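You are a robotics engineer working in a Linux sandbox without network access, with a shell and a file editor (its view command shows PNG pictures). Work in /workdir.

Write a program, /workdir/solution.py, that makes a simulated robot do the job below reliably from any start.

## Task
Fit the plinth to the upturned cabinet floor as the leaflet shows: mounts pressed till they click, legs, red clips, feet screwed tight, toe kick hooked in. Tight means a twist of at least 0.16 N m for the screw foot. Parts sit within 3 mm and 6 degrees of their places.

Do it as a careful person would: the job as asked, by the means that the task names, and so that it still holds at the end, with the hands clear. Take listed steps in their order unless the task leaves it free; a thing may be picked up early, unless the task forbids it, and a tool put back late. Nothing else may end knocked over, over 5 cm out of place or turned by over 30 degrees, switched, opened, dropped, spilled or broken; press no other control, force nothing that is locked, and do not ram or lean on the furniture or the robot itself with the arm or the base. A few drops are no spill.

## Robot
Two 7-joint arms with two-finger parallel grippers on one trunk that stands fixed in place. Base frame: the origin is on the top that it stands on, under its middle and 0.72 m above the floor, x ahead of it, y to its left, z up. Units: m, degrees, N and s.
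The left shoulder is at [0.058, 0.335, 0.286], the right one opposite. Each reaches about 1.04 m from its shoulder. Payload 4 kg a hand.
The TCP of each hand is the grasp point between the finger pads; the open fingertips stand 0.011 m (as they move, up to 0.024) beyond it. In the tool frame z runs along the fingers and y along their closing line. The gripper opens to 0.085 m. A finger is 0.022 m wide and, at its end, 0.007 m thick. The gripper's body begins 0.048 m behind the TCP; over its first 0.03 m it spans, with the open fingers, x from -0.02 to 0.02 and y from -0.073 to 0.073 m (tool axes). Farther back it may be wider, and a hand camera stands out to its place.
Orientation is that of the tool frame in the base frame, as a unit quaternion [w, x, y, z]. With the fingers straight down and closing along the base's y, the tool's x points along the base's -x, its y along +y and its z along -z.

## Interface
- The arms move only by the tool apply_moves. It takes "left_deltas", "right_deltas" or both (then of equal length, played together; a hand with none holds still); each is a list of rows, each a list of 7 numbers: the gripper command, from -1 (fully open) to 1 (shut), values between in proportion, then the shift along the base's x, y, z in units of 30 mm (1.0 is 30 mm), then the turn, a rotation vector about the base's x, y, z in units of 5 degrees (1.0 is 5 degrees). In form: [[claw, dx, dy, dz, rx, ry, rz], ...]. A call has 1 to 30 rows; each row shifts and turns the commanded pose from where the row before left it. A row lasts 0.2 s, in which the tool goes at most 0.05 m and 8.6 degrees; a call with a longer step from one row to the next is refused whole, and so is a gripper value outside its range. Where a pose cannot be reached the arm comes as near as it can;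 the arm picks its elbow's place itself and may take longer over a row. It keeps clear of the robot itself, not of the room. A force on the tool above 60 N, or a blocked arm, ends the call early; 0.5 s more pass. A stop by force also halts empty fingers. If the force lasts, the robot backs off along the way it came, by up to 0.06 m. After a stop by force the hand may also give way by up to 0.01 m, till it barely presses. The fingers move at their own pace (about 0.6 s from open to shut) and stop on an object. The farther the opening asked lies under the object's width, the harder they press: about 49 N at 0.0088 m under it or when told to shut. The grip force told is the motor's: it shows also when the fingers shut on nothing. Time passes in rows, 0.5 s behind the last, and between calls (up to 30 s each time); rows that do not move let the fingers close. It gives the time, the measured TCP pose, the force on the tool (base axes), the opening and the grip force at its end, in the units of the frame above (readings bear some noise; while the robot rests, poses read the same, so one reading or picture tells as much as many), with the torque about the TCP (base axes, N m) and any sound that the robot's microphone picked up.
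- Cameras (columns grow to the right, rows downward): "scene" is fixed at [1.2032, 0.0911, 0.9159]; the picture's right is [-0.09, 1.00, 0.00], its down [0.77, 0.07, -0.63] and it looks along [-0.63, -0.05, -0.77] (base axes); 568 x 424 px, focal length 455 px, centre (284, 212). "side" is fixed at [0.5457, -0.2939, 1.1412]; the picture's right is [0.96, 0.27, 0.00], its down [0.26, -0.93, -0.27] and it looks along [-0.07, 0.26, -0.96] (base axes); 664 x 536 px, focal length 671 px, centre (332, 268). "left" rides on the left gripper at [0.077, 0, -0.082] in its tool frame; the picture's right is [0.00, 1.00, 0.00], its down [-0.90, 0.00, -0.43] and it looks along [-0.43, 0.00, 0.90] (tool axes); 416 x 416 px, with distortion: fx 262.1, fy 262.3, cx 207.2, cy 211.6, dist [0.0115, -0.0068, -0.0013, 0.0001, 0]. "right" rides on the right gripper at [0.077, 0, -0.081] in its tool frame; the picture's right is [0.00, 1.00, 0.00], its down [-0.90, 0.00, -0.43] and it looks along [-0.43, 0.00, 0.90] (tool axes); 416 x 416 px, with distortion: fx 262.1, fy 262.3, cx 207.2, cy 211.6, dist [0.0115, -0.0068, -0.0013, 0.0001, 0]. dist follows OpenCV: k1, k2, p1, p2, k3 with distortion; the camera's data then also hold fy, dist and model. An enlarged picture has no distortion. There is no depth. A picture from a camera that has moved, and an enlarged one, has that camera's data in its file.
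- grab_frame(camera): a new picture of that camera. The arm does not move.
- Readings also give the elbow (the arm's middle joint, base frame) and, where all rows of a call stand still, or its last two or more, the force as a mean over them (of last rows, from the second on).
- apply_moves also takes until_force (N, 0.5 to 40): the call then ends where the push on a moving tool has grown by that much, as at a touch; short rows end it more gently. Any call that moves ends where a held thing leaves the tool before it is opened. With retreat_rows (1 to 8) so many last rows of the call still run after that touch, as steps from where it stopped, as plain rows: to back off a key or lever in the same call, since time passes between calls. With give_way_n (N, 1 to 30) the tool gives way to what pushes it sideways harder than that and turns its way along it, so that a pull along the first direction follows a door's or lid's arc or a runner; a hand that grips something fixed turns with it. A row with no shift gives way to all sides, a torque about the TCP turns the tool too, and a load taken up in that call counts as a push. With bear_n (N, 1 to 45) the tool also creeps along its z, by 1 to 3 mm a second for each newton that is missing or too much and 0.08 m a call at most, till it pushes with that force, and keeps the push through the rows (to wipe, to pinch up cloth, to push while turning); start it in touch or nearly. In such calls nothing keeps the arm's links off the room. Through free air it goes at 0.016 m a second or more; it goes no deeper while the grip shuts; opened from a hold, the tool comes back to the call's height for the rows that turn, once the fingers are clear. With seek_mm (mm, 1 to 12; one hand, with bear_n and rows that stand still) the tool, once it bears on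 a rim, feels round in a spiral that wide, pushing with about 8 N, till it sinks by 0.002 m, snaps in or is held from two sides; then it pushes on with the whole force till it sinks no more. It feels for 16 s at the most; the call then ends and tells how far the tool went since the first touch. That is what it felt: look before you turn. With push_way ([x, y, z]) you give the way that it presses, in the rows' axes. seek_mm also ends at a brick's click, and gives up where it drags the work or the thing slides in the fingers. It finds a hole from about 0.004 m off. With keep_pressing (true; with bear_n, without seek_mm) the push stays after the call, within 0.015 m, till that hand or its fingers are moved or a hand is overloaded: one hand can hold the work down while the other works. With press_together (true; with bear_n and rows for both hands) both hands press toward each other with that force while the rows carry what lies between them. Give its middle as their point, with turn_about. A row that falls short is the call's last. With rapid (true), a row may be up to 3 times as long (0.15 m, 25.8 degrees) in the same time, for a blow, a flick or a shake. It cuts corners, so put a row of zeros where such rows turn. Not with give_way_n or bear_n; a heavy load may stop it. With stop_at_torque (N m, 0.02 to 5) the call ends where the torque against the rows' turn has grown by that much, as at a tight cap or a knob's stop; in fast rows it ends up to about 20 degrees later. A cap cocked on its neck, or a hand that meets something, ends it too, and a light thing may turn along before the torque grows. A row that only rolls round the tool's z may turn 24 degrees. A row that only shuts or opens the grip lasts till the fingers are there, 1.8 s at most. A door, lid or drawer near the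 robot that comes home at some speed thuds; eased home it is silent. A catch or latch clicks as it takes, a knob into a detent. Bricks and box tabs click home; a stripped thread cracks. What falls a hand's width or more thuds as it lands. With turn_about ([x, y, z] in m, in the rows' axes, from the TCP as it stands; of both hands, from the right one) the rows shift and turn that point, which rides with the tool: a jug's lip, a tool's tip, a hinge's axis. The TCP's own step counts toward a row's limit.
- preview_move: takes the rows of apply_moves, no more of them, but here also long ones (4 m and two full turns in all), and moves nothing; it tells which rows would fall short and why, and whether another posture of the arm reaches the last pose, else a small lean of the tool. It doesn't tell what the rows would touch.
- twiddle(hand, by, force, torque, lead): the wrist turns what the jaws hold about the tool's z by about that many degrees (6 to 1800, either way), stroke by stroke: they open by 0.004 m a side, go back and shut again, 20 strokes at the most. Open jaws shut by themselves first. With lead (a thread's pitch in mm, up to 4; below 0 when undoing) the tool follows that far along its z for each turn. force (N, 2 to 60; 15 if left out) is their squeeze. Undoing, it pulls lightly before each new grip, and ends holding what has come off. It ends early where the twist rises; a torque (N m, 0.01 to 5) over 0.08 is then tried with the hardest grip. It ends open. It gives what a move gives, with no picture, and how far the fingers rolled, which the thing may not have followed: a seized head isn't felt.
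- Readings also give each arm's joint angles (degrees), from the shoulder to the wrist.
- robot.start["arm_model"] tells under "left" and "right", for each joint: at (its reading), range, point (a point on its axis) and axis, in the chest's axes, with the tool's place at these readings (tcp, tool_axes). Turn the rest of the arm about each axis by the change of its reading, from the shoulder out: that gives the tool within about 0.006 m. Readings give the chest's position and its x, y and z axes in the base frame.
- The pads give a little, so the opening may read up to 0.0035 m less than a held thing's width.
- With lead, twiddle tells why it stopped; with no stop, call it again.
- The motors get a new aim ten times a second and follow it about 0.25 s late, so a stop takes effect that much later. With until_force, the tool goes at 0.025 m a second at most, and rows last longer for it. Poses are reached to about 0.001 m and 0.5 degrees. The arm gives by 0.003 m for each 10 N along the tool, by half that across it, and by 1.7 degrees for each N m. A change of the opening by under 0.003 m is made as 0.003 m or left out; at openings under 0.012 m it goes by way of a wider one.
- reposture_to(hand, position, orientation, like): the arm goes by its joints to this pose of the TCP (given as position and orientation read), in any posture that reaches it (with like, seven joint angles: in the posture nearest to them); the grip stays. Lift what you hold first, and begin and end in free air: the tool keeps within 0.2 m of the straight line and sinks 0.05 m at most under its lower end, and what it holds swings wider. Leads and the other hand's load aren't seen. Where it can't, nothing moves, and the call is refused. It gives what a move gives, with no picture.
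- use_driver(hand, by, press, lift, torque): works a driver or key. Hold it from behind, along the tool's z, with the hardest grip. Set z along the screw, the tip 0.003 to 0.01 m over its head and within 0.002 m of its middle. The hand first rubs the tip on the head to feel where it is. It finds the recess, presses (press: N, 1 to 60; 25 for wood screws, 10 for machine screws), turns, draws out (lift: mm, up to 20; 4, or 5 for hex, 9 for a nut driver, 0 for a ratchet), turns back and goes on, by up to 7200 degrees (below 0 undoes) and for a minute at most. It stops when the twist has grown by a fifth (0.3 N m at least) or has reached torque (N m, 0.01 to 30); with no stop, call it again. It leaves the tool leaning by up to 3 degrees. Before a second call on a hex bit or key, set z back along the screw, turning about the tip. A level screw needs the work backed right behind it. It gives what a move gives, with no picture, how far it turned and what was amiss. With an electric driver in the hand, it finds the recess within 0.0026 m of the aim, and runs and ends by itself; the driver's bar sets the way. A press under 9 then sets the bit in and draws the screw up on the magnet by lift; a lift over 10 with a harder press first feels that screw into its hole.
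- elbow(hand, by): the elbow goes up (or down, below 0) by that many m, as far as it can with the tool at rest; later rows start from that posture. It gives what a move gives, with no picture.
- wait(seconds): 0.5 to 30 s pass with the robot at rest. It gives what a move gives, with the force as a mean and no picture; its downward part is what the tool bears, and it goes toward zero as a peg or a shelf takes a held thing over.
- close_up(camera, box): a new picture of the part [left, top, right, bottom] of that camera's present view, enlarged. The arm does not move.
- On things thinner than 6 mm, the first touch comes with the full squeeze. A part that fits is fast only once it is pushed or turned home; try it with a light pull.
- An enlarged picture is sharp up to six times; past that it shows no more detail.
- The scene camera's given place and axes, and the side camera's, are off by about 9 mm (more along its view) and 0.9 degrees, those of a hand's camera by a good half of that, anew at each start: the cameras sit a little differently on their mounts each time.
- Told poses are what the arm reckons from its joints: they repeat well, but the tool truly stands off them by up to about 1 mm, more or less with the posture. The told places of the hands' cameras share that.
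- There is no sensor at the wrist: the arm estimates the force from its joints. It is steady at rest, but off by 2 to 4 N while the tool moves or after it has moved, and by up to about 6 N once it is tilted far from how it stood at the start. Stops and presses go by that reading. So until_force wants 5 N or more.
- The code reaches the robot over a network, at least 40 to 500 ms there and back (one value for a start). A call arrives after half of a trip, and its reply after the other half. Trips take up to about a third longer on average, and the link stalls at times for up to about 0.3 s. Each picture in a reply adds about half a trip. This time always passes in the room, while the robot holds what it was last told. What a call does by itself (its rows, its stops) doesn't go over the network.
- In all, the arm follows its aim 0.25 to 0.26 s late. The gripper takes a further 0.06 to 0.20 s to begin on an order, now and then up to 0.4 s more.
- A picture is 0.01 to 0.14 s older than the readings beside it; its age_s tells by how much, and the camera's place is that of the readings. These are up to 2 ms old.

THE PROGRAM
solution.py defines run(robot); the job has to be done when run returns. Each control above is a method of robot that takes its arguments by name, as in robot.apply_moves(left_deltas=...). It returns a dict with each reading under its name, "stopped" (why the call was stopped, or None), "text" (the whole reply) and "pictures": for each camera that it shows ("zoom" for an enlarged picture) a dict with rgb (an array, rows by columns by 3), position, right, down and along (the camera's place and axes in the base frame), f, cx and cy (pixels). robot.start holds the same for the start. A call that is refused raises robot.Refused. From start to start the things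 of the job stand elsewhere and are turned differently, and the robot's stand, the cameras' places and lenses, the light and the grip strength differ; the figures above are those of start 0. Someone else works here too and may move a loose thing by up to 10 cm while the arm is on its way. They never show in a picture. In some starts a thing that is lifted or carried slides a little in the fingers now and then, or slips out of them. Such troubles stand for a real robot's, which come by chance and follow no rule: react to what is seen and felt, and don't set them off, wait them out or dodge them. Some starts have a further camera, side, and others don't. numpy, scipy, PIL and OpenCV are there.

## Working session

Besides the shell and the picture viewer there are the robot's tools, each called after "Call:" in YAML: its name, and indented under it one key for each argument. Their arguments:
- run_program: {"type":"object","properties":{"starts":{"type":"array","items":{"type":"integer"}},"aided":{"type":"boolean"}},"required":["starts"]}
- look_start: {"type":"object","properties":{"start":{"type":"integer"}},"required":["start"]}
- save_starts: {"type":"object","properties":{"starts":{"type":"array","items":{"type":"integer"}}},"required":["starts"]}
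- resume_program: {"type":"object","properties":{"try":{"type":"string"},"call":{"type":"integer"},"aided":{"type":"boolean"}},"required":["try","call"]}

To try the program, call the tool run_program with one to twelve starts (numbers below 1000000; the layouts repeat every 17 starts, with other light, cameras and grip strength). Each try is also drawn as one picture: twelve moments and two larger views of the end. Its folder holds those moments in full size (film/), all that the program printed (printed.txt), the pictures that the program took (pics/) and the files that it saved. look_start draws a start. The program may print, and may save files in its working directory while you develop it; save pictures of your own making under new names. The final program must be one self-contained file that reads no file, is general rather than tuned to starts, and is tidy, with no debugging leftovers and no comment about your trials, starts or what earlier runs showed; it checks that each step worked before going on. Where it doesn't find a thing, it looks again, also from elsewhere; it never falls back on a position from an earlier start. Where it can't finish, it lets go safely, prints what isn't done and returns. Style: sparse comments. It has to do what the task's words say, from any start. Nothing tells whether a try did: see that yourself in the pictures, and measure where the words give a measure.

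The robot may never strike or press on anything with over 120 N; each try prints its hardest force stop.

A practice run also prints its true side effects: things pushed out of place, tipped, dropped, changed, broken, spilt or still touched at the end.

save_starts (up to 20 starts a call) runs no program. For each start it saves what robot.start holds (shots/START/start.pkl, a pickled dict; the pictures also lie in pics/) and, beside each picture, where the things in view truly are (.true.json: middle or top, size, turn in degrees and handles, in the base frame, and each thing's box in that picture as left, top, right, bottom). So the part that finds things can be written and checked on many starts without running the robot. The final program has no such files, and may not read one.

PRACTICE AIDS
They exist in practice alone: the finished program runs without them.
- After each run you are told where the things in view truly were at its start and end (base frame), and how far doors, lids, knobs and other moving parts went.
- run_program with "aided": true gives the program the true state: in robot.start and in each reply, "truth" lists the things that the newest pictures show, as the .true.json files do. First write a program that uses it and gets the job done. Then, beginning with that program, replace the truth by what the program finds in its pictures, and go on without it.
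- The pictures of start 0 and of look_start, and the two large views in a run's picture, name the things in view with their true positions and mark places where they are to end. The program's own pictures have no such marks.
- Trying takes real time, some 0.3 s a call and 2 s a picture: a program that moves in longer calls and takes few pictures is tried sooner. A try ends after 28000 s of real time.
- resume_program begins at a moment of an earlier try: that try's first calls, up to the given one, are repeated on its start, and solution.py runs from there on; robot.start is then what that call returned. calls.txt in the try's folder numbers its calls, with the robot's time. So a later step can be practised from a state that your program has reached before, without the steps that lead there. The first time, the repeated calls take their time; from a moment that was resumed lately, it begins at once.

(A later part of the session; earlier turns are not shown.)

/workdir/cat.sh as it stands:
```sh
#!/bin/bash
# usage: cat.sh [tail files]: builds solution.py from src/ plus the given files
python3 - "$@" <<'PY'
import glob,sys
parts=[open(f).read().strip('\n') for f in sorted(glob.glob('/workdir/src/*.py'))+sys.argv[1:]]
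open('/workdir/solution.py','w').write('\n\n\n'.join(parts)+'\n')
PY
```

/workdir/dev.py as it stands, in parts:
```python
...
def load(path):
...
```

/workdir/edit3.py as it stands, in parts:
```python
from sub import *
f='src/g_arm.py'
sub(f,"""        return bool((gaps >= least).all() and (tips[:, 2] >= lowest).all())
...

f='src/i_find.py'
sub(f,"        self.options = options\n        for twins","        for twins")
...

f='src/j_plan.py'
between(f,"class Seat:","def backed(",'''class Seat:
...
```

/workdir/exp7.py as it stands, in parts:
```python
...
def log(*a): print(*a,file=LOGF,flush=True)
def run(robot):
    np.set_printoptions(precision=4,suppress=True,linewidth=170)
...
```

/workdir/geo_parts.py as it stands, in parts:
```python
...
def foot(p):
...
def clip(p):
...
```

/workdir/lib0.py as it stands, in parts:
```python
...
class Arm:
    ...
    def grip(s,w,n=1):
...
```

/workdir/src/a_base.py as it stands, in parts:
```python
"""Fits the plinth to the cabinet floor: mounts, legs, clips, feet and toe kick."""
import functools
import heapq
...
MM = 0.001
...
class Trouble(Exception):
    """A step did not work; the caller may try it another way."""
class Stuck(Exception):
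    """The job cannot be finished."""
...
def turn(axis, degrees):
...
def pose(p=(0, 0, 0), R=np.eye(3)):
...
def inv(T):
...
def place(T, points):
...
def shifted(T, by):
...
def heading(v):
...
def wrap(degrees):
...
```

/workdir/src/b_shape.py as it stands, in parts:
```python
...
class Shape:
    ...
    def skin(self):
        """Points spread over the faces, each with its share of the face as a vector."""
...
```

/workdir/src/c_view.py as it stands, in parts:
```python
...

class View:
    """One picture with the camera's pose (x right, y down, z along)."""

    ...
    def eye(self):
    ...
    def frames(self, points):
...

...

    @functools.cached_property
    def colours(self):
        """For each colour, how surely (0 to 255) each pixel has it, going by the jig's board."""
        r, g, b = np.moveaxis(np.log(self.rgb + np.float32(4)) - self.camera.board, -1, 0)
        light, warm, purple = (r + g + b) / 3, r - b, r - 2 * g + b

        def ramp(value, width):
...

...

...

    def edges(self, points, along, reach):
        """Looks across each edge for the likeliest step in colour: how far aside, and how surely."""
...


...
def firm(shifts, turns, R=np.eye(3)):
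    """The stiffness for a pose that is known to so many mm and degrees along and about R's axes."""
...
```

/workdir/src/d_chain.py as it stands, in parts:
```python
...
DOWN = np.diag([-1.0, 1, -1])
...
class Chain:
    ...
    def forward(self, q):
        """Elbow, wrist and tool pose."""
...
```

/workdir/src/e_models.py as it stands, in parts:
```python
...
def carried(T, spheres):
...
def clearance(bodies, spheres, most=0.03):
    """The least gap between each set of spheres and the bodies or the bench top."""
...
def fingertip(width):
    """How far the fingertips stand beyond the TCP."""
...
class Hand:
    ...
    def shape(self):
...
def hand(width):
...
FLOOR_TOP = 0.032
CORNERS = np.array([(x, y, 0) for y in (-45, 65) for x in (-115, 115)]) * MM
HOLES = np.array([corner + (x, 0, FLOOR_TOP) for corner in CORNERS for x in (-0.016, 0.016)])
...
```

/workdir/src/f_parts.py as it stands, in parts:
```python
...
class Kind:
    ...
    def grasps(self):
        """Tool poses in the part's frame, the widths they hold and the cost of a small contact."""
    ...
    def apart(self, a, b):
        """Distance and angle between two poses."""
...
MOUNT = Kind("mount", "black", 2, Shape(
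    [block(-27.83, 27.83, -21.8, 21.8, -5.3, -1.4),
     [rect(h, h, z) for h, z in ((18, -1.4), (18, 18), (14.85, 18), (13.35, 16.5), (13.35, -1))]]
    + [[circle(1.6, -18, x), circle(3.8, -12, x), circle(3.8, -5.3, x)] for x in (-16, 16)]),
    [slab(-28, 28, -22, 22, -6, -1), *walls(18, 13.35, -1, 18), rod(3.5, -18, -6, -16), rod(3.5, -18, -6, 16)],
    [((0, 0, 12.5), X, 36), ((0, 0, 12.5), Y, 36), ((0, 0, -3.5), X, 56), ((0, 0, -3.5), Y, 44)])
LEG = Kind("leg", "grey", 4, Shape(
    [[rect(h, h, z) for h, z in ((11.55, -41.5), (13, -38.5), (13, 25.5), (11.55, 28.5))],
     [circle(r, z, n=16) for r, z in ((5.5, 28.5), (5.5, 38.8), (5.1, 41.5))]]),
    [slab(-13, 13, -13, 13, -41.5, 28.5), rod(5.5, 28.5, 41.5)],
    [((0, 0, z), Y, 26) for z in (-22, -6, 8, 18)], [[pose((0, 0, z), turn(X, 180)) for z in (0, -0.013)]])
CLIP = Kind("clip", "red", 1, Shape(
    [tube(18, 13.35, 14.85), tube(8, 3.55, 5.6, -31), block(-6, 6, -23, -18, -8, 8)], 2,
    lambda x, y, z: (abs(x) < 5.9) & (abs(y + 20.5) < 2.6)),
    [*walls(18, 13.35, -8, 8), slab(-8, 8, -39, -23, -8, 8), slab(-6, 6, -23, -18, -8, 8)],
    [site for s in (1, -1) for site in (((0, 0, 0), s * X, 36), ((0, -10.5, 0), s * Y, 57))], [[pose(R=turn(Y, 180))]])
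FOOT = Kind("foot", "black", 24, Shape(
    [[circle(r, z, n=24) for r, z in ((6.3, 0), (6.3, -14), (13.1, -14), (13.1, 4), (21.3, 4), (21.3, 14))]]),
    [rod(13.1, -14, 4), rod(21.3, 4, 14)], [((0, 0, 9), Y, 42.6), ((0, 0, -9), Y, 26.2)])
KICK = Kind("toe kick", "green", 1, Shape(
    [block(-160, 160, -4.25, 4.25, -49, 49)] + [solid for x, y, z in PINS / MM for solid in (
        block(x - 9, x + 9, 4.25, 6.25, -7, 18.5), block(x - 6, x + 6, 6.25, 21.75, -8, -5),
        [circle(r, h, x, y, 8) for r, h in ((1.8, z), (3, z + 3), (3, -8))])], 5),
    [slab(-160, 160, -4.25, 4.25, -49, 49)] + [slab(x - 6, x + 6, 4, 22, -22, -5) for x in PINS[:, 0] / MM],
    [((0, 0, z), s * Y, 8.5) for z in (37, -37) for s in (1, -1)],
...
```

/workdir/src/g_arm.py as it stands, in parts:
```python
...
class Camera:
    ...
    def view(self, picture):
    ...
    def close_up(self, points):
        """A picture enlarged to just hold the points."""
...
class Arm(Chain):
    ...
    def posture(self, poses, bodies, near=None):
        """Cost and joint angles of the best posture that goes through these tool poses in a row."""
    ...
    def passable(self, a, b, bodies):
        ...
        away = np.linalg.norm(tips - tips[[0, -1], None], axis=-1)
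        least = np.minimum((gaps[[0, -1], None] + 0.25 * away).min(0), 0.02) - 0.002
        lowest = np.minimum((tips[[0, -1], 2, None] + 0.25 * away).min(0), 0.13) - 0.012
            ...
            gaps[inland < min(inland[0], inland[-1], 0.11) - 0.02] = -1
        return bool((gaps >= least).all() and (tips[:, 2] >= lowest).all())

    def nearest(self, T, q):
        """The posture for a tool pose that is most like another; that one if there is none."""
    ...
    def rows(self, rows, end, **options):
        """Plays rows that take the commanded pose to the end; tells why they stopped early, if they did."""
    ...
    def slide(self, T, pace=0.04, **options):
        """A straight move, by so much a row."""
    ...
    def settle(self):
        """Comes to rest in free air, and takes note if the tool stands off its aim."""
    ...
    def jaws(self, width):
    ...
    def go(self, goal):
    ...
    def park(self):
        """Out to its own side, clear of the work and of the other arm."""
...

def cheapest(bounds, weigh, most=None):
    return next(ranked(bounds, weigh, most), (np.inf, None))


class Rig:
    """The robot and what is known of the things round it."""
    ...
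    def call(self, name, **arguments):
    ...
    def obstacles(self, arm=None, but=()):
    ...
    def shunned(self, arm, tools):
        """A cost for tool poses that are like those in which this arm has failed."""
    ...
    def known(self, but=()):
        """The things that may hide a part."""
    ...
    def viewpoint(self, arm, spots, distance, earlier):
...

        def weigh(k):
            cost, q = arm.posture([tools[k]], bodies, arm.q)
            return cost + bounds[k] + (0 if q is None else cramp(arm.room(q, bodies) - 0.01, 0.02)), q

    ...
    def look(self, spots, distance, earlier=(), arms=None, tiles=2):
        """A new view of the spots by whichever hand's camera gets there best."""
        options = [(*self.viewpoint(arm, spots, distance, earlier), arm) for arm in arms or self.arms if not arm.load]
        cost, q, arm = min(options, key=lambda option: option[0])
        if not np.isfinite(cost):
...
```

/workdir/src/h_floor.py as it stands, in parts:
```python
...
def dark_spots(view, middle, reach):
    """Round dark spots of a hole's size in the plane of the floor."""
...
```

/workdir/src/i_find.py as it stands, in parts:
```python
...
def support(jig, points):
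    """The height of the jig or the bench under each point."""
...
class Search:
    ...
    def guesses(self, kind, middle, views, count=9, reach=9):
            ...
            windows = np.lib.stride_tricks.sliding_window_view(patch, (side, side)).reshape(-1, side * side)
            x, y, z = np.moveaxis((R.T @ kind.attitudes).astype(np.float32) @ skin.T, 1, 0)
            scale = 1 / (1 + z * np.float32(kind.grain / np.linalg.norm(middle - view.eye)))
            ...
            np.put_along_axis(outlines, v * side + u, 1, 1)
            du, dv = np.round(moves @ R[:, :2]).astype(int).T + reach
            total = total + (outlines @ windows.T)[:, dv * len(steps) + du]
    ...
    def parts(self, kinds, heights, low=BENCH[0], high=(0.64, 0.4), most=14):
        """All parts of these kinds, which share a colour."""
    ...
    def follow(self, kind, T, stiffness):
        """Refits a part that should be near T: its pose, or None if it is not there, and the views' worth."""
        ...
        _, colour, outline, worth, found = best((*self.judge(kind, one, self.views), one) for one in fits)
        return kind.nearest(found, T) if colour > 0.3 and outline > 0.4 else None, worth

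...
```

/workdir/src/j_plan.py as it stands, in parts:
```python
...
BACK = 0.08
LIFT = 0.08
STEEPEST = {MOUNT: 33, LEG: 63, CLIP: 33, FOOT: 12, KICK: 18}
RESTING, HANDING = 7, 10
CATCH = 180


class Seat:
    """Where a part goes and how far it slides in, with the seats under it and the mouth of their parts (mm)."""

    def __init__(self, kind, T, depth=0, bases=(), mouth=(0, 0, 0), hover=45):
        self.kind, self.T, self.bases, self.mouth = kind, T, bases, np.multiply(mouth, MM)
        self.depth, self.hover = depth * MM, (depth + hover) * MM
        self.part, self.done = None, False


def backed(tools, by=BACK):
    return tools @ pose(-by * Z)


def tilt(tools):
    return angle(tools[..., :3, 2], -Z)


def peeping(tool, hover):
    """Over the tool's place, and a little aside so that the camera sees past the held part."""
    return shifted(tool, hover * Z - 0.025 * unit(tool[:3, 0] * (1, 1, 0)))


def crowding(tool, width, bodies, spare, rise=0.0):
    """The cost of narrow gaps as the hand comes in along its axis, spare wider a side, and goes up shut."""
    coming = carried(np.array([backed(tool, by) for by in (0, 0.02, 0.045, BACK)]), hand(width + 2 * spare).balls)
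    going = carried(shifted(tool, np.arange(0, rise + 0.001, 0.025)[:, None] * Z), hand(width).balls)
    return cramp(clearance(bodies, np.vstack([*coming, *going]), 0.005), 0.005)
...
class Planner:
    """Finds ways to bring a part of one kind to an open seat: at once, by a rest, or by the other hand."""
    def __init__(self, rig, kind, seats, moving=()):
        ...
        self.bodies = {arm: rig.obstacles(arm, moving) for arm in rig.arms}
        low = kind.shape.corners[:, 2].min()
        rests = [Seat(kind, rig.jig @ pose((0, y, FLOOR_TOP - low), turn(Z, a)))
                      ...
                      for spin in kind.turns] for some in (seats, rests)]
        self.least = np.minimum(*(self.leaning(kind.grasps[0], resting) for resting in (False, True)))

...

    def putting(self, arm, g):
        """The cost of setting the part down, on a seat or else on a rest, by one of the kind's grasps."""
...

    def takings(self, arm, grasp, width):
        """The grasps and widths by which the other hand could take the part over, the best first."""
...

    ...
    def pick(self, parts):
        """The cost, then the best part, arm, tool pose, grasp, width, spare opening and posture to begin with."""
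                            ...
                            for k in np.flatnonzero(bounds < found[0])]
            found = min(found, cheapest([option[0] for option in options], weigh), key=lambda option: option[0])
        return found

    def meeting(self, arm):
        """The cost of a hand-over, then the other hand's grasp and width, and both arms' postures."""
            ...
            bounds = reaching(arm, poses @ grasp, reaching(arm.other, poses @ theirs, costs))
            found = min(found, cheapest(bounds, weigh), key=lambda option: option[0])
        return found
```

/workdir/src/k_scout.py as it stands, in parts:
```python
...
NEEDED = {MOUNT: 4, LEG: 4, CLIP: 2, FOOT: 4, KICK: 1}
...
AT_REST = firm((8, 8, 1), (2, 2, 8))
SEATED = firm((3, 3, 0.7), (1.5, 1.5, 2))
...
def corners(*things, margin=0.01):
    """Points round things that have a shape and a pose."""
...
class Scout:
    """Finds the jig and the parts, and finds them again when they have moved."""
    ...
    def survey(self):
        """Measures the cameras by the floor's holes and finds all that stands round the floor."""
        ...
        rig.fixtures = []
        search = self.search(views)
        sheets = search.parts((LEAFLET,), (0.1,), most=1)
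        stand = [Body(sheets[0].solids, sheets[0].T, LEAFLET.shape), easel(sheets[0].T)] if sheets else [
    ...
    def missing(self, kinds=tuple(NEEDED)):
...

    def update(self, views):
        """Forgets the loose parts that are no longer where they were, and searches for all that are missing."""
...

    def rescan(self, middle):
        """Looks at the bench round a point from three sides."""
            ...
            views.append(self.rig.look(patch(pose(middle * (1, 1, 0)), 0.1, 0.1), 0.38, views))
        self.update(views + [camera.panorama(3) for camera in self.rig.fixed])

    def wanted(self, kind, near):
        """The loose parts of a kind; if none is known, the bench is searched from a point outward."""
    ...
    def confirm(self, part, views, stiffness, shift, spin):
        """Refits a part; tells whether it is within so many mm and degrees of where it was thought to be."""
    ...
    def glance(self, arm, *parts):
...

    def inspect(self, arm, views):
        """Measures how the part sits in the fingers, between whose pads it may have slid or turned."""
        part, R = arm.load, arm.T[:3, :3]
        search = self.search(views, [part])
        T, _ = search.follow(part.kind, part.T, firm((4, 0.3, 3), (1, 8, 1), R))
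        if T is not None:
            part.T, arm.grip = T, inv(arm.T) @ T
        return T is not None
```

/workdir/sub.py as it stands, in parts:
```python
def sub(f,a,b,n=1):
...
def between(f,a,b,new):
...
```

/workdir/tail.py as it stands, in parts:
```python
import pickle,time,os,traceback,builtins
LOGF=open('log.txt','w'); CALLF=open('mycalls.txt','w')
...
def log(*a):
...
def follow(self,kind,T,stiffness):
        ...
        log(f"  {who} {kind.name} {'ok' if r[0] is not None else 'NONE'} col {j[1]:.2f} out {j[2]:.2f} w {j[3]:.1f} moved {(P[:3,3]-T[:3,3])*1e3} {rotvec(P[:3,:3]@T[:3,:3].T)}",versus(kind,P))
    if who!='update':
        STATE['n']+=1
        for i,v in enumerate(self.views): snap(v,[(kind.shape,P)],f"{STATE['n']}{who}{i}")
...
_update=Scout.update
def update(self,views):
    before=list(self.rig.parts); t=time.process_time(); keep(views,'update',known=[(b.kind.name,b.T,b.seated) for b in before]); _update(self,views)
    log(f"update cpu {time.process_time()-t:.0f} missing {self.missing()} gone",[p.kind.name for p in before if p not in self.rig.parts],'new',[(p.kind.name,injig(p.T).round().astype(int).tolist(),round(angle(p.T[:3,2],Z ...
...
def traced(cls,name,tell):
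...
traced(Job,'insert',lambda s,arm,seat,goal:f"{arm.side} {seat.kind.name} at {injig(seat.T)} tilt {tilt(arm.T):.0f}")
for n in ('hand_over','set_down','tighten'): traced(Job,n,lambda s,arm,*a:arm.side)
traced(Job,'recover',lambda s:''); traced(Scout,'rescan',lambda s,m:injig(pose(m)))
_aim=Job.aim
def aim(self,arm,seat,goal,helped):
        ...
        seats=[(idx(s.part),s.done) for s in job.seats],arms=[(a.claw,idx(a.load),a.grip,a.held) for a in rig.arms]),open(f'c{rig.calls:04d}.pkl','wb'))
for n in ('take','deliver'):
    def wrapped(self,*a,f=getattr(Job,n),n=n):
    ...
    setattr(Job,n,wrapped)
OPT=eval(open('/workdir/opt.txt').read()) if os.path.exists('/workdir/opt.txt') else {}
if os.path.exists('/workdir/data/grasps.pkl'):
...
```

```bash
cd /workdir && cp -r src src_bak4 && cat > e1.py <<'EOF'
from sub import *
sub('src/i_find.py',"return kind.nearest(found, T) if colour > 0.3 and outline > 0.4 else None, worth",
 "return kind.nearest(found, T) if outline > max(0.4, 0.68 - colour / 2) else None, worth")
# less memory
between('src/i_find.py',"            x, y, z = np.moveaxis((R.T @ kind.attitudes)","            du, dv =",
'''            outlines = np.zeros((len(kind.attitudes), side * side), np.float32)
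            for k in range(0, len(outlines), 400):
                x, y, z = np.moveaxis((R.T @ kind.attitudes[k:k + 400]).astype(np.float32) @ skin.T, 1, 0)
                scale = 1 / (1 + z * np.float32(kind.grain / np.linalg.norm(middle - view.eye)))
                u, v = (np.clip(w * scale + (half + 0.5), 0, side - 1).astype(np.int32) for w in (x, y))
                np.put_along_axis(outlines[k:k + 400], v * side + u, 1, 1)
''')
between('src/c_view.py',"    @functools.cached_property\n    def colours","    def edges(",
'''    @functools.cached_property
    def colours(self):
        strips = [colour_maps(rgb, self.camera.board) for rgb in np.array_split(self.rgb, 8)]
        return {name: np.vstack([strip[name] for strip in strips]) for name in strips[0]}

''')
sub('src/c_view.py',"class View:",'''def colour_maps(rgb, board):
    """For each colour, how surely (0 to 255) each pixel has it, going by how the jig's board looks."""
    r, g, b = np.moveaxis(np.log(rgb + np.float32(4)) - board, -1, 0)
    light, warm, purple = (r + g + b) / 3, r - b, r - 2 * g + b

    def ramp(value, width):
        return np.clip(0.5 + value / width, 0, 1)

    plain = (ramp(0.18 - abs(purple - 0.16) + 0.4 * np.maximum(-0.9 - light, 0), 0.1)
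             * ramp(np.interp(light, (-1.8, -1.05, 0.3), (0.3, -0.14, -0.39)) - warm, 0.1))
    dark = np.interp(warm, (-0.56, -0.45, -0.3, 0), (-0.35, -0.8, -1, -1.2)) - light
    maps = {"black": plain * ramp(dark + 0.08, 0.2), "grey": plain * ramp(0.12 - dark, 0.2),
            "white": plain * ramp(light + 0.2, 0.2), "red": ramp(purple - 0.35, 0.15) * ramp(warm, 0.2),
            "green": ramp(-0.03 - purple, 0.08) * ramp(-0.2 - warm, 0.1),
            "orange": ramp(warm - 0.45, 0.1) * ramp(0.42 - purple, 0.1)}
    return {name: (255 * share).astype(np.uint8) for name, share in maps.items()}


class View:''')

between('src/j_plan.py',"CATCH = 180","def backed(",'''CATCH = 180
SCREWED = 0.011
RESTS = np.array([(0, y, FLOOR_TOP) for y in (0.01, 0.07, -0.05)])


class Seat:
    """Where a part goes and how far it slides in, with the seats under it and the mouth of their parts (mm)."""

    def __init__(self, kind, T, depth=0, bases=(), mouth=(0, 0, 0), hover=45):
        self.kind, self.T, self.bases, self.mouth = kind, T, bases, np.multiply(mouth, MM)
        self.depth, self.hover = depth * MM, (depth + hover) * MM
        self.part, self.done = None, False

    def holds(self, part):
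        """Whether the part is in this seat; a foot may be screwed on by any amount."""
        sunk = np.clip(part.T[2, 3] - self.T[2, 3], -SCREWED * (self.kind is FOOT), 0)
        shift, spin = self.kind.apart(part.T, shifted(self.T, sunk * Z))
        return shift < 0.004 and spin < 6

    def fill(self, part):
        self.part, part.seated, self.done = part, True, self.kind is not FOOT

    def empty(self):
        part, self.part, self.done = self.part, None, False
        part.seated = False
        return part


''')
between('src/j_plan.py',"        low = kind.shape.corners[:, 2].min()","        def weigh(k):\n            tool, hover",
'''        self.loose = [part for part in rig.obstacles(None, moving) if isinstance(part, Part) and not part.seated]
        self.seats = self.free(seats, kind.turns)
        self.rests = self.free(self.spots(np.eye(3), kind.shape.corners[:, 2].min(), 360 // len(kind.turns)), kind.turns)
        self.least = np.minimum(*(self.leaning(kind.grasps[0], resting) for resting in (False, True)))

    def spots(self, R, low, spins):
        """Places on the middle of the floor for a part that reaches so low in this attitude."""
        return [Seat(self.kind, self.rig.jig @ pose(rest - low * Z, turn(Z, a) @ R))
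                for rest in RESTS for a in range(0, spins, 30)]

    def free(self, seats, spins):
        return [(seat, seat.T @ spin) for seat in seats
                if clearance(self.loose, carried(seat.T, self.kind.balls)) > 0.002 for spin in spins]

    def leaning(self, tools, resting):
        """The cost of setting a part down with a slanted hand."""
        steepest = 70 if resting else STEEPEST[self.kind]
        return np.where(tilt(tools) < steepest, 2 * (tilt(tools) / max(steepest, 30)) ** 2, np.inf) + RESTING * resting

    def put(self, arm, grasp, width, ways):
        """The cost, then the seat or rest, the part's pose there and the posture over it."""
        resting = ways is not self.seats
        tools = np.reshape([goal @ grasp for _, goal in ways], (-1, 4, 4))
        cost = self.leaning(tools, resting) + self.rig.shunned(arm, tools)

''')
between('src/j_plan.py',"    def putting(","    def takings(",'''    def upright(self, arm, grasp, width):
        """Puts the part on a seat or else on a rest."""
        found = self.put(arm, grasp, width, self.seats)
        return found if found[0] < RESTING else least(found, self.put(arm, grasp, width, self.rests))

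    def anyhow(self, arm):
        """Puts the held part on a rest whichever way up it is, with the hand upright."""
        grasp, R = inv(arm.grip), DOWN @ arm.grip[:3, :3]
        low = min((self.kind.shape.corners @ R[2]).min(), R[2] @ grasp[:3, 3] - fingertip(arm.held) - 0.004)
        return self.put(arm, grasp, arm.held, self.free(self.spots(R, low, 360), [np.eye(4)]))

    def putting(self, arm, g):
        """The cost of setting the part down upright by one of the kind's grasps."""
        if (arm, g) not in self.known:
            self.known[arm, g] = self.upright(arm, *(column[g] for column in self.kind.grasps[:2]))[0]
        return self.known[arm, g]

''')
sub('src/j_plan.py',"found = min(found, cheapest([option[0] for option in options], weigh), key=lambda option: option[0])","found = least(found, cheapest([option[0] for option in options], weigh))")
sub('src/j_plan.py',"found = min(found, cheapest(bounds, weigh), key=lambda option: option[0])","found = least(found, cheapest(bounds, weigh))")
sub('src/j_plan.py',"self.least = np","self.floor_cost = np")
sub('src/j_plan.py',"self.least","self.floor_cost",0)
sub('src/j_plan.py',"self.floor_cost","self.bounds",0)
sub('src/g_arm.py',"def cheapest(",'''def least(*options):
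    return min(options, key=lambda option: option[0])


def cheapest(''')
sub('src/g_arm.py',"cost, q, arm = min(options, key=lambda option: option[0])","cost, q, arm = least(*options)")
sub('src/g_arm.py',"        least = np.minimum((gaps","        needed = np.minimum((gaps")
sub('src/g_arm.py',"(gaps >= least)","(gaps >= needed)")
sub('src/j_plan.py',"    def meeting(self, arm):",'''    def meeting(self, arm):''')
open('src/j_plan.py','a').write('''

def screwing(rig, foot):
    """The cost, then the arm, tool pose and posture for turning a foot from above."""
    tools = pose(foot.T[:3, 3] + (0.001 + fingertip(0.042)) * Z, turn(Z, np.arange(0, 360, 15)) @ DOWN)
    options = [(np.inf, None)]
    for arm in rig.arms:
        for tool, cost in zip(tools, rig.shunned(arm, tools)):
            strain, q = arm.posture([backed(tool), tool, tool @ pose(R=turn(Z, 40))], rig.obstacles(arm), arm.q)
            if q is not None:
                options.append((cost + strain + ((q[6] + 45) / 45) ** 2 + 2 * (arm.T[2, 3] > 0.35), (arm, tool, q)))
    return least(*options)
''')

between('src/k_scout.py',"    def update(self, views):","        search = self.search(views)\n        for higher",
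'''    def update(self, views, doubts=()):
        """Forgets the loose parts that are no longer where they were, and searches for all that are missing."""
        for part in [part for kind in NEEDED for part in self.loose(kind)]:
            some = [view for view in views if view.frames(part.T[:3, 3])]
            T, worth = None, 0
            if len(some) > 1:
                T, worth = self.search(some, [part]).follow(part.kind, part.T, AT_REST / 10)
            if T is None and (worth > 0.9 or part in doubts):
                self.rig.parts.remove(part)
            elif T is not None and (worth > 1.5 or part in doubts):
                part.T = T
''')
sub('src/k_scout.py',"def rescan(self, middle):","def rescan(self, middle, doubts=()):")
sub('src/k_scout.py',"for camera in self.rig.fixed])\n\n    def wanted","for camera in self.rig.fixed], doubts)\n\n    def wanted")
between('src/k_scout.py',"    def inspect(",None,'''    def inspect(self, arm, views):
        """Measures how the part sits in the fingers, between whose pads it may have slid or turned."""
        part, search = arm.load, self.search(views, [arm.load])
        pads = arm.T @ pose((fingertip(arm.held) - 0.01) * Z)
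        stiffness = firm((4, 0.3, 3), (1, 8, 1), arm.T[:3, :3])
        moves = itertools.product((0, 20, -20, 40, -40), (0, 0.008, -0.008), (0, 0.008))
        for spin, x, z in sorted(moves, key=lambda move: np.linalg.norm(np.divide(move, (20, 0.008, 0.008)))):
            T, _ = search.follow(part.kind, pads @ pose((x, 0, z), turn(Y, spin)) @ inv(pads) @ part.T, stiffness)
            if T is not None:
                part.T, arm.grip = T, inv(arm.T) @ T
                return True
        return False
''')
EOF
python3 e1.py && cat > src/l_job.py <<'EOF'
# ---------------------------------------------------------------- the job

TIGHT = 0.26
PITCH = 1.85


def layout(jig):
    """All seats, in the leaflet's order."""
    def at(corner, z):
        return jig @ pose(corner + z * MM * Z)

    mounts = [Seat(MOUNT, at(corner, 38), 12) for corner in CORNERS]
    legs = [Seat(LEG, at(corner, 78.5), 19, [mount], (0, 0, 18)) for corner, mount in zip(CORNERS, mounts)]
    clips = [Seat(CLIP, at(corner, 64), 51, [leg], (0, 0, 28.5), 55) for corner, leg in zip(CORNERS[:2], legs)]
    feet = [Seat(FOOT, at(corner, 132), 2, [leg], (0, 0, 41.5)) for corner, leg in zip(CORNERS, legs)]
    return mounts + legs + clips + feet + [Seat(KICK, at(-94.25 * MM * Y, 81), 13, clips, (0, -31, 8), 95)]


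class Job:
    def __init__(self, robot):
        self.rig = Rig(robot)
        self.scout = Scout(self.rig)
        self.seats = []
        self.doubts = []
        self.spoilt = self.baffled = False

    # ---- taking

    def travel(self, arm, q, tool):
        """Goes to a posture on the way to a tool pose, which is shunned if that fails."""
        arm.other.park()
        try:
            arm.go(q)
        except Trouble:
            self.rig.failures.append((arm, tool))
            raise

    def seize(self, arm, part, tool, grasp, width):
        """From in front of the part: comes in, shuts and checks the width."""
        start = arm.T
        arm.slide(backed(tool, np.linalg.norm(tool[:3, 3] - start[:3, 3]) - 0.005))
        arm.slide(tool, pace=0.005, until_force=10)
        if np.linalg.norm(arm.T[:3, 3] - tool[:3, 3]) < 0.003:
            opening = arm.width
            arm.jaws(0)
            if abs(arm.width - width) < 0.004:
                arm.load, arm.held, arm.grip = part, arm.width, inv(grasp)
                return
            arm.jaws(opening)
        arm.slide(start, pace=0.02)
        self.rig.failures.append((arm, tool))
        raise Trouble(f"the {arm.side} hand missed the {part.kind.name}")

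    def take(self, part, arm, tool, grasp, width, spare, q):
        self.travel(arm, q, tool)
        arm.jaws(width + 2 * spare)
        self.doubts.append(part)
        before = part.T
        if not self.scout.confirm(part, [self.scout.glance(arm, part)], AT_REST, 6, 10):
            raise Trouble(f"the {part.kind.name} has moved")
        self.seize(arm, part, part.T @ inv(before) @ tool, grasp, width)
        self.doubts.remove(part)
        self.spoilt = self.baffled = False
        lying = arm.T
        if arm.slide(shifted(arm.T, LIFT * Z), pace=0.005, until_force=30):
            arm.slide(lying, pace=0.005, until_force=10)
            self.doubts.append(self.release(arm))
            self.rig.failures.append((arm, tool))
            self.adopt(part.kind)
            raise Trouble(f"the {part.kind.name} is held fast")
        self.scout.inspect(arm, [self.scout.glance(arm, part)])

    def fetch(self, kind, seats):
        """Takes a part for one of the seats, or else one that is in the way."""
        loose = self.scout.wanted(kind, self.rig.jig[:3, 3])
        if not loose:
            raise Stuck(f"a {kind.name} was not found")
        astray = [part for part in loose if support(self.rig.jig, part.T[:3, 3]) >= FLOOR_TOP - MM]
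        planner = Planner(self.rig, kind, seats, loose)
        plan = planner.pick(astray)[1] or planner.pick(loose)[1]
        if plan is None and self.baffled:
            plan = self.clearing(loose + seats)
        if plan is None:
            self.doubts.append(loose[0])
            self.baffled = True
            raise Trouble(f"no way to take a {kind.name}")
        self.take(*plan)

    def clearing(self, things):
        """A plan to take the loose part that lies nearest to the things."""
        others = [part for kind in NEEDED if kind is not things[0].kind for part in self.scout.loose(kind)]
        gaps = [min(np.linalg.norm(part.T[:3, 3] - thing.T[:3, 3]) for thing in things) for part in others]
        plans = (Planner(self.rig, others[k].kind, [], [others[k]]).pick([others[k]])[1]
                 for k in np.argsort(gaps) if gaps[k] < 0.12)
        return next(filter(None, plans), None)

    def release(self, arm):
        part, arm.load = arm.load, None
        arm.jaws(arm.held + 0.011)
        arm.slide(backed(arm.T, 0.02), pace=0.008)
        arm.slide(backed(arm.T, BACK - 0.02), pace=0.02)
        return part

    def hand_over(self, arm, grasp, width, q, p):
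        part, taker = arm.load, arm.other
        tool = arm.forward(q)[2]
        self.travel(arm, q, tool)
        self.scout.inspect(arm, [self.scout.glance(arm, part)])
        taker.jaws(width + 0.012)
        self.rig.failures.append((arm, tool))
        taker.go(p)
        self.scout.confirm(part, [self.scout.glance(taker, part)], firm((2, 2, 2), (2, 2, 2)), 6, 8)
        self.seize(taker, part, part.T @ grasp, grasp, width)
        self.rig.failures.pop()
        self.release(arm)
        self.spoilt = False
        arm.park()
        self.scout.inspect(taker, [self.scout.glance(taker, part)])

    # ---- fitting

    def deliver(self, arm, seats):
        """Brings the held part to a seat if it can, else to a rest or to the other hand."""
        planner = Planner(self.rig, arm.load.kind, seats)
        cost, plan = planner.upright(arm, inv(arm.grip), arm.held)
        if cost > HANDING + 1 and seats:
            other, meeting = planner.meeting(arm)
            if other < cost:
                return self.hand_over(arm, *meeting)
        seat, goal, q = plan or planner.anyhow(arm)[1] or (None,) * 3
        if seat is None:
            raise Stuck(f"no way to set the {arm.load.kind.name} down")
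        tool = goal @ inv(arm.grip)
        self.travel(arm, q, tool)
        self.rig.failures.append((arm, tool))
        if seat in seats:
            self.insert(arm, seat, goal)
        else:
            self.set_down(arm, goal)
        self.rig.failures.pop()

    def set_down(self, arm, goal):
        self.scout.inspect(arm, [self.scout.glance(arm, arm.load)])
        tool = goal @ inv(arm.grip)
        arm.slide(shifted(tool, 0.02 * Z))
        arm.slide(shifted(tool, -0.008 * Z), pace=0.002, until_force=8)
        part = self.release(arm)
        if not self.scout.confirm(part, [self.scout.glance(arm, part)], AT_REST, 6, 10):
            self.doubts.append(part)

    def aim(self, arm, seat, goal, helped):
        """Measures the held part and what takes it in the same pictures; gives the goal as they show it."""
        part, bases = arm.load, [base.part for base in seat.bases]
        spots = np.vstack([corners((part.shape, part.T), *((base.shape, base.T) for base in bases)),
                           place(goal, part.shape.corners)])
        views = [arm.camera.close_up(spots)]
        if helped or not self.scout.inspect(arm, views):
            views.append(self.rig.look(spots, 0.3, views, [arm.other], 1))
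            arm.other.park()
            self.scout.inspect(arm, views)
        if not bases:
            holes = place(self.rig.jig, HOLES)
            misses = [spot - hole for view in views for spot in dark_spots(view, goal[:3, 3], 0.04) for hole in holes
                      if np.linalg.norm(spot - hole) < 0.005]
            return shifted(goal, np.mean(misses, 0) if misses else 0)
        for base in bases:
            self.scout.confirm(base, views, SEATED, 5, 6)
        seen = np.array([place(base.T, seat.mouth) for base in bases])
        meant = np.array([place(base.kind.nearest(base.T, base.part.T), seat.mouth) for base in seat.bases])
        if len(bases) > 1:
            spin = heading(seen[1] - seen[0]) - heading(meant[1] - meant[0])
        else:
            spin = heading(bases[0].kind.nearest(bases[0].T, seat.T)[:3, 0]) - heading(seat.T[:3, 0])
        return pose(goal[:3, 3] + (seen - meant).mean(0) * (1, 1, 0), turn(Z, wrap(spin)) @ goal[:3, :3])

    def lower(self, arm, seat, goal):
        """Slides the held part into its seat; tells whether it went home."""
        part, tool = arm.load, goal @ inv(arm.grip)
        if tilt(tool) > STEEPEST[part.kind] + 8:
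            raise Trouble(f"the {part.kind.name} has turned in the fingers")
        arm.slide(shifted(tool, seat.hover * Z))
        arm.slide(shifted(tool, (seat.depth + 0.008) * Z), pace=0.005, until_force=10)
        arm.settle()
        free = arm.force
        self.rig.heard.clear()
        arm.slide(shifted(tool, -0.008 * Z), pace=0.002, until_force=9)
        if part.T[2, 3] - goal[2, 3] < 0.003 and (part.kind is not MOUNT or self.press(arm, free)):
            return True
        arm.slide(shifted(arm.T, seat.hover * Z), pace=0.005, until_force=30)
        arm.slide(peeping(tool, seat.hover))
        return False

    def insert(self, arm, seat, goal):
        part = arm.load
        if not any(self.lower(arm, seat, self.aim(arm, seat, goal, k > 0 or part.kind is KICK)) for k in range(3)):
            self.spoilt = True
            raise Trouble(f"the {part.kind.name} did not go in")
        if part.kind is FOOT:
            self.catch(arm)
        self.release(arm)
        part.T = part.kind.nearest(seat.T, part.T)
        if not self.scout.confirm(part, [self.scout.glance(arm, part)], SEATED, 4, 6) and part.kind is not MOUNT:
            self.doubts.append(part)
            raise Trouble(f"the {part.kind.name} is not seen in its place")
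        seat.fill(part)

    def press(self, arm, free):
        """Pushes down, harder and harder; tells whether it clicked."""
        for _ in range(16):
            if "snap" in self.rig.heard or arm.force[2] - free[2] > 50:
                break
            arm.slide(shifted(arm.aim, -0.004 * Z), pace=0.002)
        arm.slide(arm.T, pace=0.004)
        return "snap" in self.rig.heard

    def catch(self, arm):
        """The first half turn of a foot, without letting go."""
        count = CATCH // 8
        arm.rows([(0, 0, -(PITCH * 8 / 360 + 0.1) / 30, 0, 0, -8 / 5)] * count, arm.aim,
                 turn_about=(arm.load.T[:3, 3] - arm.T[:3, 3]).tolist(), stop_at_torque=0.5)
        arm.aim = arm.T

    def tighten(self, seat):
        part = seat.part
        _, plan = screwing(self.rig, part)
        if plan is None:
            raise Stuck("no way to turn a foot")
        arm, tool, q = plan
        self.travel(arm, q, tool)
        arm.jaws(0.054)
        self.scout.confirm(part, [self.scout.glance(arm, part)], firm((3, 3, 1), (2, 2, 2)), 4, 6)
        tool[:2, 3] = part.T[:2, 3]
        arm.slide(backed(tool, 0.04))
        stopped = arm.slide(tool, pace=0.005, until_force=10)
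        for _ in range(0 if stopped else 6):
            stopped = self.rig.call("twiddle", hand=arm.side, by=1080, force=20, torque=TIGHT, lead=PITCH)["stopped"]
            arm.aim = arm.T
            if stopped:
                arm.jaws(0.054)
            if stopped and ("twist" in stopped or "nothing" in stopped):
                break
        arm.jaws(0.054)
        arm.slide(backed(arm.T), pace=0.02)
        part.T = shifted(seat.T, -SCREWED * Z)
        down = self.scout.confirm(part, [self.scout.glance(arm, part)], firm((3, 3, 3), (2, 2, 2)), 4, 6)
        seat.done = down and "torque asked" in (stopped or "")
        if not seat.done:
            self.rig.failures.append((arm, tool))
            self.doubts.append(seat.empty())
            raise Trouble("the foot is not tight yet")

    # ---- checking

    def adopt(self, *kinds):
        """Takes note of parts that are found in their seats."""
        for seat in self.seats:
            for part in self.scout.loose(seat.kind) if seat.kind in kinds else ():
                if seat.part is None and all(base.part for base in seat.bases) and seat.holds(part):
                    seat.fill(part)

    def look_again(self):
        part = self.doubts[0]
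        if part in self.scout.loose(part.kind):
            self.scout.rescan(part.T[:3, 3], [part])
            self.adopt(LEG, CLIP, FOOT, KICK)
        self.doubts.remove(part)

    def audit(self):
        """Looks at the fitted parts from several sides, and opens the seats of those that are not there."""
        unsure, views = [seat for seat in self.seats if seat.part and seat.kind is not MOUNT], []
        while unsure and len(views) < 4:
            views.append(self.rig.look(np.array([seat.T[:3, 3] for seat in unsure]), 0.35, views))
            if len(views) > 1:
                unsure = [seat for seat in unsure if not (
                    self.scout.confirm(seat.part, views, SEATED, 6, 8) and seat.holds(seat.part))]
        for seat in unsure[::-1]:
            if not any(other.part for other in self.seats if seat in other.bases):
                self.doubts.append(seat.empty())
        if self.doubts:
            raise Trouble(f"a {self.doubts[0].kind.name} is not seen in its place")

    # ---- the whole

    def step(self):
        """Does the next thing; tells whether all is done."""
        waiting = [seat for seat in self.seats if not seat.done]
        seats = [seat for seat in waiting if seat.kind is waiting[0].kind]
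        holder = next((arm for arm in self.rig.arms if arm.load), None)
        if holder and not holder.holding:
            self.lose(holder)
        elif holder:
            self.deliver(holder, [seat for seat in seats if seat.kind is holder.load.kind and not self.spoilt])
        elif self.doubts:
            self.look_again()
        elif self.spoilt or not waiting:
            self.spoilt = False
            self.audit()
            return not waiting
        elif any(seat.part for seat in seats):
            self.tighten(next(seat for seat in seats if seat.part))
        else:
            self.fetch(waiting[0].kind, seats)
        return False

    def lose(self, arm):
        self.doubts.append(arm.load)
        arm.load = None
        arm.jaws(arm.held + 0.011)
        arm.slide(shifted(arm.T, 0.06 * Z), pace=0.01)

    def work(self):
        for arm in self.rig.arms:
            arm.slide(shifted(arm.T, max(0, 0.38 - arm.T[2, 3]) * Z))
        for arm in self.rig.arms:
            arm.park()
        self.scout.survey()
        self.seats = layout(self.rig.jig)
        self.assemble()

    def assemble(self):
        troubles = 0
        for _ in range(200):
            try:
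                if self.step():
                    return
            except Trouble as trouble:
                troubles += 1
                if troubles > 25:
                    raise
                print(f"Trying again: {trouble}.")
        raise Stuck("the work makes no headway")

    def let_go(self, arm):
        """Sets down what is still held: on a rest if it can, else on whatever is under it."""
        try:
            self.deliver(arm, [])
        except (Trouble, Stuck):
            if arm.holding:
                arm.slide(shifted(arm.T, -arm.T[2, 3] * Z), pace=0.01, until_force=8)
                self.release(arm)

    def withdraw(self):
        for arm, action in itertools.product(self.rig.arms, ("let go", "park")):
            pass


def run(robot):
    job = Job(robot)
    try:
        job.work()
    except (Trouble, Stuck) as reason:
        left = [seat.kind.name for seat in job.seats if not seat.done] or ["all parts"] * (not job.seats)
        print(f"Stopped: {reason}. Not done: {', '.join(left) or 'the last check'}.")
    job.withdraw()
EOF
python3 - <<'EOF'
from sub import *
between('src/l_job.py',"    def withdraw(self):","def run(",'''    def withdraw(self):
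        """Leaves the hands empty and clear of the work."""
        for arm in self.rig.arms:
            with contextlib.suppress(Trouble):
                if arm.holding:
                    self.let_go(arm)
            arm.load = None
        for arm in self.rig.arms:
            try:
                arm.park()
            except Trouble:
                arm.slide(shifted(arm.T, 0.1 * Z), until_force=15)


''')
sub('src/a_base.py','import functools','import contextlib\nimport functools')
EOF
cat t13.py
```

```text
from dev import *
import os
KINDS={k.name:k for k in (MOUNT,LEG,CLIP,FOOT,KICK,LEAFLET)}
if os.path.exists('data/grasps.pkl') and 'fresh' not in sys.argv:
    for n,g in pickle.load(open('data/grasps.pkl','rb')).items(): KINDS[n].__dict__['grasps']=g
else: pickle.dump({n:k.grasps for n,k in KINDS.items() if k is not LEAFLET},open('data/grasps.pkl','wb'))
class Fake:
    class Refused(Exception): pass
    def __init__(s,n): s.start=pickle.load(open(f'shots/{n}/start.pkl','rb'))
def setq(arm,q):
    arm.q=q; arm.T=arm.forward(q)[2]
    if arm.load: arm.load.T=arm.T@arm.grip
def world(s):
    rig=Rig(Fake(s)); d,J,m=pickle.load(open(f'data/{s}.pkl','rb')); rig.jig=J
    ps=[Part(KINDS[n],T) for n,T,j in pickle.load(open(f'data/parts{s}.pkl','rb'))]
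    if s==2: ps=ps[:-1]
    rig.parts=ps[1:]; rig.fixtures=[Body(JIG,J,JIG_SHAPE),Body(NEXT_TABLE,J),ps[0],easel(ps[0].T),*[Body(x,J) for x in pickle.load(open(f'data/rag{s}.pkl','rb'))]]
    for arm in rig.arms:
        arm.swing=lambda q,arm=arm:(rig.moves.append(abs(q-arm.q).max()/20+1),setq(arm,q))
        arm.slide=lambda T,arm=arm:slide(arm,T)
    rig.moves=[]; rig.call=lambda *a,**k:None
    return rig
def slide(arm,T):
    q,st=arm.postures(T); c=np.nan_to_num(abs(q-arm.q).max(-1),nan=999); setq(arm,q[c.argmin()])
def seats(rig,kind):
    return [s for s in layout(rig.jig) if s.kind is kind]
def old(rig,kind):
    at=lambda c,z,a=0:rig.jig@pose(c+z*MM*Z,turn(Z,a))
    return {MOUNT:[Seat(at(c,38),.012) for c in CORNERS],LEG:[Seat(at(c,78.5),.019) for c in CORNERS],CLIP:[Seat(at(c,64),.064) for c in CORNERS[:2]],
      FOOT:[Seat(at(c,132),.002) for c in CORNERS],KICK:[Seat(at(-94.25*MM*Y,81),.055)]}[kind]
def sim(s):
    rig=world(s); out=[]; t0=time.time()
    for arm in rig.arms: slide(arm,shifted(arm.T,Z*max(0,.38-arm.T[2,3])))
    for arm in rig.arms: arm.park()
    for kind in (MOUNT,LEG,CLIP,FOOT,KICK):
        todo=seats(rig,kind); n=0; out.append('|'+kind.name[0])
        while todo and n<10:
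            n+=1
            loose=[p for p in rig.parts if p.kind is kind and not p.seated]
            cost,plan=Planner(rig,kind,todo,loose).pick(loose)
            if plan is None: out.append('NOPICK'); break
            part,arm,tool,grasp,width,spare,q=plan
            txt=f"{arm.side[0]}{cost:.0f}"+('' if spare==.009 else f's{spare*1e3:.0f}')
            try:
                arm.other.park(); arm.width=min(.085,width+2*spare); arm.go(q); slide(arm,tool)
                arm.load,arm.held,arm.width=part,width,width; arm.grip=inv(grasp); slide(arm,shifted(tool,LIFT*Z))
                while True:
                    P=Planner(rig,kind,todo,[]); c,put=P.put(arm,inv(arm.grip),arm.held); rest=False
                    if c>7:
                        c2,put2=P.put(arm,inv(arm.grip),arm.held,True); c3,meet=P.meeting(arm) if min(c,c2)>11 else (np.inf,None)
                        if c3<min(c,c2):
                            g2,w2,q1,q2=meet; arm.other.park(); arm.go(q1); o=arm.other; o.width=w2+.012; o.go(q2); slide(o,part.T@g2)
                            o.load,o.held,o.width,o.grip=part,w2,w2,inv(g2); arm.load=None; arm.width+=.01; slide(arm,backed(arm.T)); arm.park(); arm=o; txt+=f'H{c3:.0f}'; continue
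                        if c2<c: c,put,rest=c2,put2,True
                    break
                if put is None: out.append(txt+'NOPUT'); break
                seat,goal,q=put; arm.go(q); slide(arm,goal@inv(arm.grip)); part.T=goal; arm.load=None; arm.width+=.01; slide(arm,backed(arm.T))
                txt+=f"{'R' if rest else ''}>{c:.0f}"
                if not rest: todo.remove(seat); part.seated=True
                if kind is FOOT and not rest: part.T=shifted(goal,-.011*Z)
            except Trouble as e: txt+=str(e); out.append(txt); break
            out.append(txt)
    print(s,' '.join(out),f'cpu {time.time()-t0:.0f} moves {len(rig.moves)} {sum(rig.moves):.0f}s',flush=True)
if __name__=='__main__':
    for s in sys.argv[1:]:
        if s!='fresh': sim(int(s))
```

```bash
cd /workdir && cat > e2.py <<'EOF'
from sub import *
sub('src/j_plan.py'," + 2 * (arm.T[2, 3] > 0.35), (arm",", (arm")
sub('src/j_plan.py',"self.part, self.done = None, False\n\n    def holds","self.part, self.done, self.unthreaded = None, False, False\n\n    def holds")
sub('src/j_plan.py',"self.part, part.seated, self.done = part, True, self.kind is not FOOT","self.part, part.seated, self.done, self.unthreaded = part, True, self.kind is not FOOT, False")
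sub('src/l_job.py',"            self.rig.failures.append((arm, tool))\n            self.doubts.append(seat.empty())","            self.rig.failures.append((arm, tool))\n            self.doubts.append(seat.empty())\n            seat.unthreaded = not down and not stopped")
sub('src/l_job.py',"if seat.part is None and all(base.part for base in seat.bases) and seat.holds(part):","if not (seat.part or seat.unthreaded) and all(base.part for base in seat.bases) and seat.holds(part):")
f='tail.py'
sub(f,"def update(self,views):","def update(self,views,doubts=()):")
sub(f,"_update(self,views)","_update(self,views,doubts)")
between(f,"for n in ('hand_over','set_down','tighten')","_aim=Job.aim",'''for n in ('hand_over','set_down','lose','let_go'): traced(Job,n,lambda s,arm,*a:arm.side)
traced(Job,'tighten',lambda s,seat:injig(seat.T)); traced(Job,'audit',lambda s:''); traced(Job,'clearing',lambda s,t:''); traced(Scout,'rescan',lambda s,m,*a:injig(pose(m)))
_slide=Arm.slide
def slide(self,T,pace=0.04,**o):
    r=_slide(self,T,pace,**o)
    if o.get('until_force') in (8,9) and self.load: log('  contact',f"{(self.T[2,3]-T[2,3])*1e3-8:.1f}",'' if r else 'NO STOP',(self.T[:2,3]-T[:2,3])*1e3)
    return r
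Arm.slide=slide
_press=Job.press
def press(self,arm,free):
    top=[0]; _r=arm.read
    def read(reply): _r(reply); top[0]=max(top[0],arm.force[2]-free[2])
    arm.read=read
    try: r=_press(self,arm,free)
    finally: del arm.read
    log('  press',r,f"{top[0]:.0f} N"); return r
Job.press=press
''')
between(f,"for n in ('take','deliver'):","OPT=eval",'''_step=Job.step
def step(self):
    if all(x.load is None or x.load in self.rig.parts for x in self.rig.arms) and not self.doubts:
        STATE['rig'].call('wait',seconds=.5); save(self); log('==',f"real {time.time()-T0:.0f} cpu {time.process_time():.0f} rss {resource.getrusage(0).ru_maxrss//1024}")
        w=[s for s in self.seats if not s.done]
        if OPT.get('until') and w and w[0].kind.name==OPT['until']: raise Stuck('dev stop')
    return _step(self)
Job.step=step
''')
sub(f,"import pickle,","import resource,pickle,")
sub(f,"if who!='update':\n        STATE","if who!='update' and (who!='inspect' or r[0] is not None or STATE.get('lastbad')!=STATE['rig'].calls):\n        if r[0] is None: STATE['lastbad']=STATE['rig'].calls\n        STATE")
f='t13.py'
between(f,"                    P=Planner(rig,kind,todo,[])","                    break\n",'''                    P=Planner(rig,kind,todo,[]); c,put=P.upright(arm,inv(arm.grip),arm.held); rest=put is not None and put[0] not in todo
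                    c3,meet=P.meeting(arm) if c>11 else (np.inf,None)
                    if c3<c:
                        g2,w2,q1,q2=meet; arm.other.park(); arm.go(q1); o=arm.other; o.width=w2+.012; o.go(q2); slide(o,part.T@g2)
                        o.load,o.held,o.width,o.grip=part,w2,w2,inv(g2); arm.load=None; arm.width+=.01; slide(arm,backed(arm.T)); arm.park(); arm=o; txt+=f'H{c3:.0f}'; continue
                    if P.anyhow(arm)[1] is None: txt+='(noany)'
''')
sub(f,"if kind is FOOT and not rest: part.T=shifted(goal,-.011*Z)","if kind is FOOT and not rest: c,(a,tl,q)=screwing(rig,part); a.other.park(); a.go(q); txt+=f'T{a.side[0]}{c:.0f}'; part.T=shifted(goal,-.011*Z)")
sub(f,"rig.moves=[]; rig.call=lambda *a,**k:None","rig.moves=[]; rig.call=lambda *a,**k:None\n    for arm in rig.arms: arm.settle=lambda:None; arm.aim=arm.T")
EOF
python3 e2.py && (python3 t13.py 0 1 9 & python3 t13.py 15 50 6; wait)
```

```text
15 |m l2>0 l2>1 l6>4 l13H12>0 |l r1>0 r1>0 l1>0 l1>1 |c l2>1 r3>1 |f l3>0Tl0 l3>0Tl0 l3>0Tl0 l9R>7 l2>0Tl0 |t l1>0 cpu 50 moves 56 164s
0 |m l2>0 l2>1 l4>2 r4>1 |l l1>0 l1>0 l2>1 l12H12>1 |c l3>1 l21s30>1 |f l2>0Tl0 l3>0Tl0 l4>0Tr0 l11R>8 r3>1Tr0 |t r1>0 cpu 51 moves 64 194s
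50 |m r2>0 l2>0 l4>2 r13H12>0 |l l0>0 l1>0 l1>0 l1>0 |c l2>1 l6>2 |f r3>0Tr0 l3>1Tl0 l2>0Tl0 l4>0Tl0 |t r1>0 cpu 41 moves 63 181s
1 |m l2>0 l1>0 l2>1 r2>0 |l l1>0 l1>0 l2>1 l12H12>1 |c l2>1 r13R>8 r2>0 |f l2>1Tl0 l2>0Tl0 l4>0Tl0 l14H14>1Tr0 |t r2>1 cpu 69 moves 64 215s
6 |m l1>0 l1>0 l2>1 l2>1 |l l1>0 l1>0 l1>0 l1>0 |c l3>1 l8>3 |f l2>0Tl0 l2>0Tl0 l14H14>1Tr0 l16H14>1Tr0 |t r1>0 cpu 72 moves 59 188s
9 |m l1>0 l2>1 l2>1 r4>2 |l l1>0 l2>1 l12H11>1 l11H11>0 |c l2>0 l9>7 |f l3>0Tl0 l4>0Tl0 l14H13>0Tr0 r14H14>1Tl0 |t l1>1 cpu 100 moves 72 223s
```

```bash
cd /workdir && echo "{}" > opt.txt && ./cat.sh tail.py && python3 -c "import ast;ast.parse(open('solution.py').read())" && python3 -m pyflakes solution.py 2>&1 | head; (while true; do free -m | awk '/Mem/{print strftime("%T"),$3,$7}'; uptime; sleep 60; done > mem.log 2>&1 &) 
```

```text
python3.13: No module named pyflakes
```

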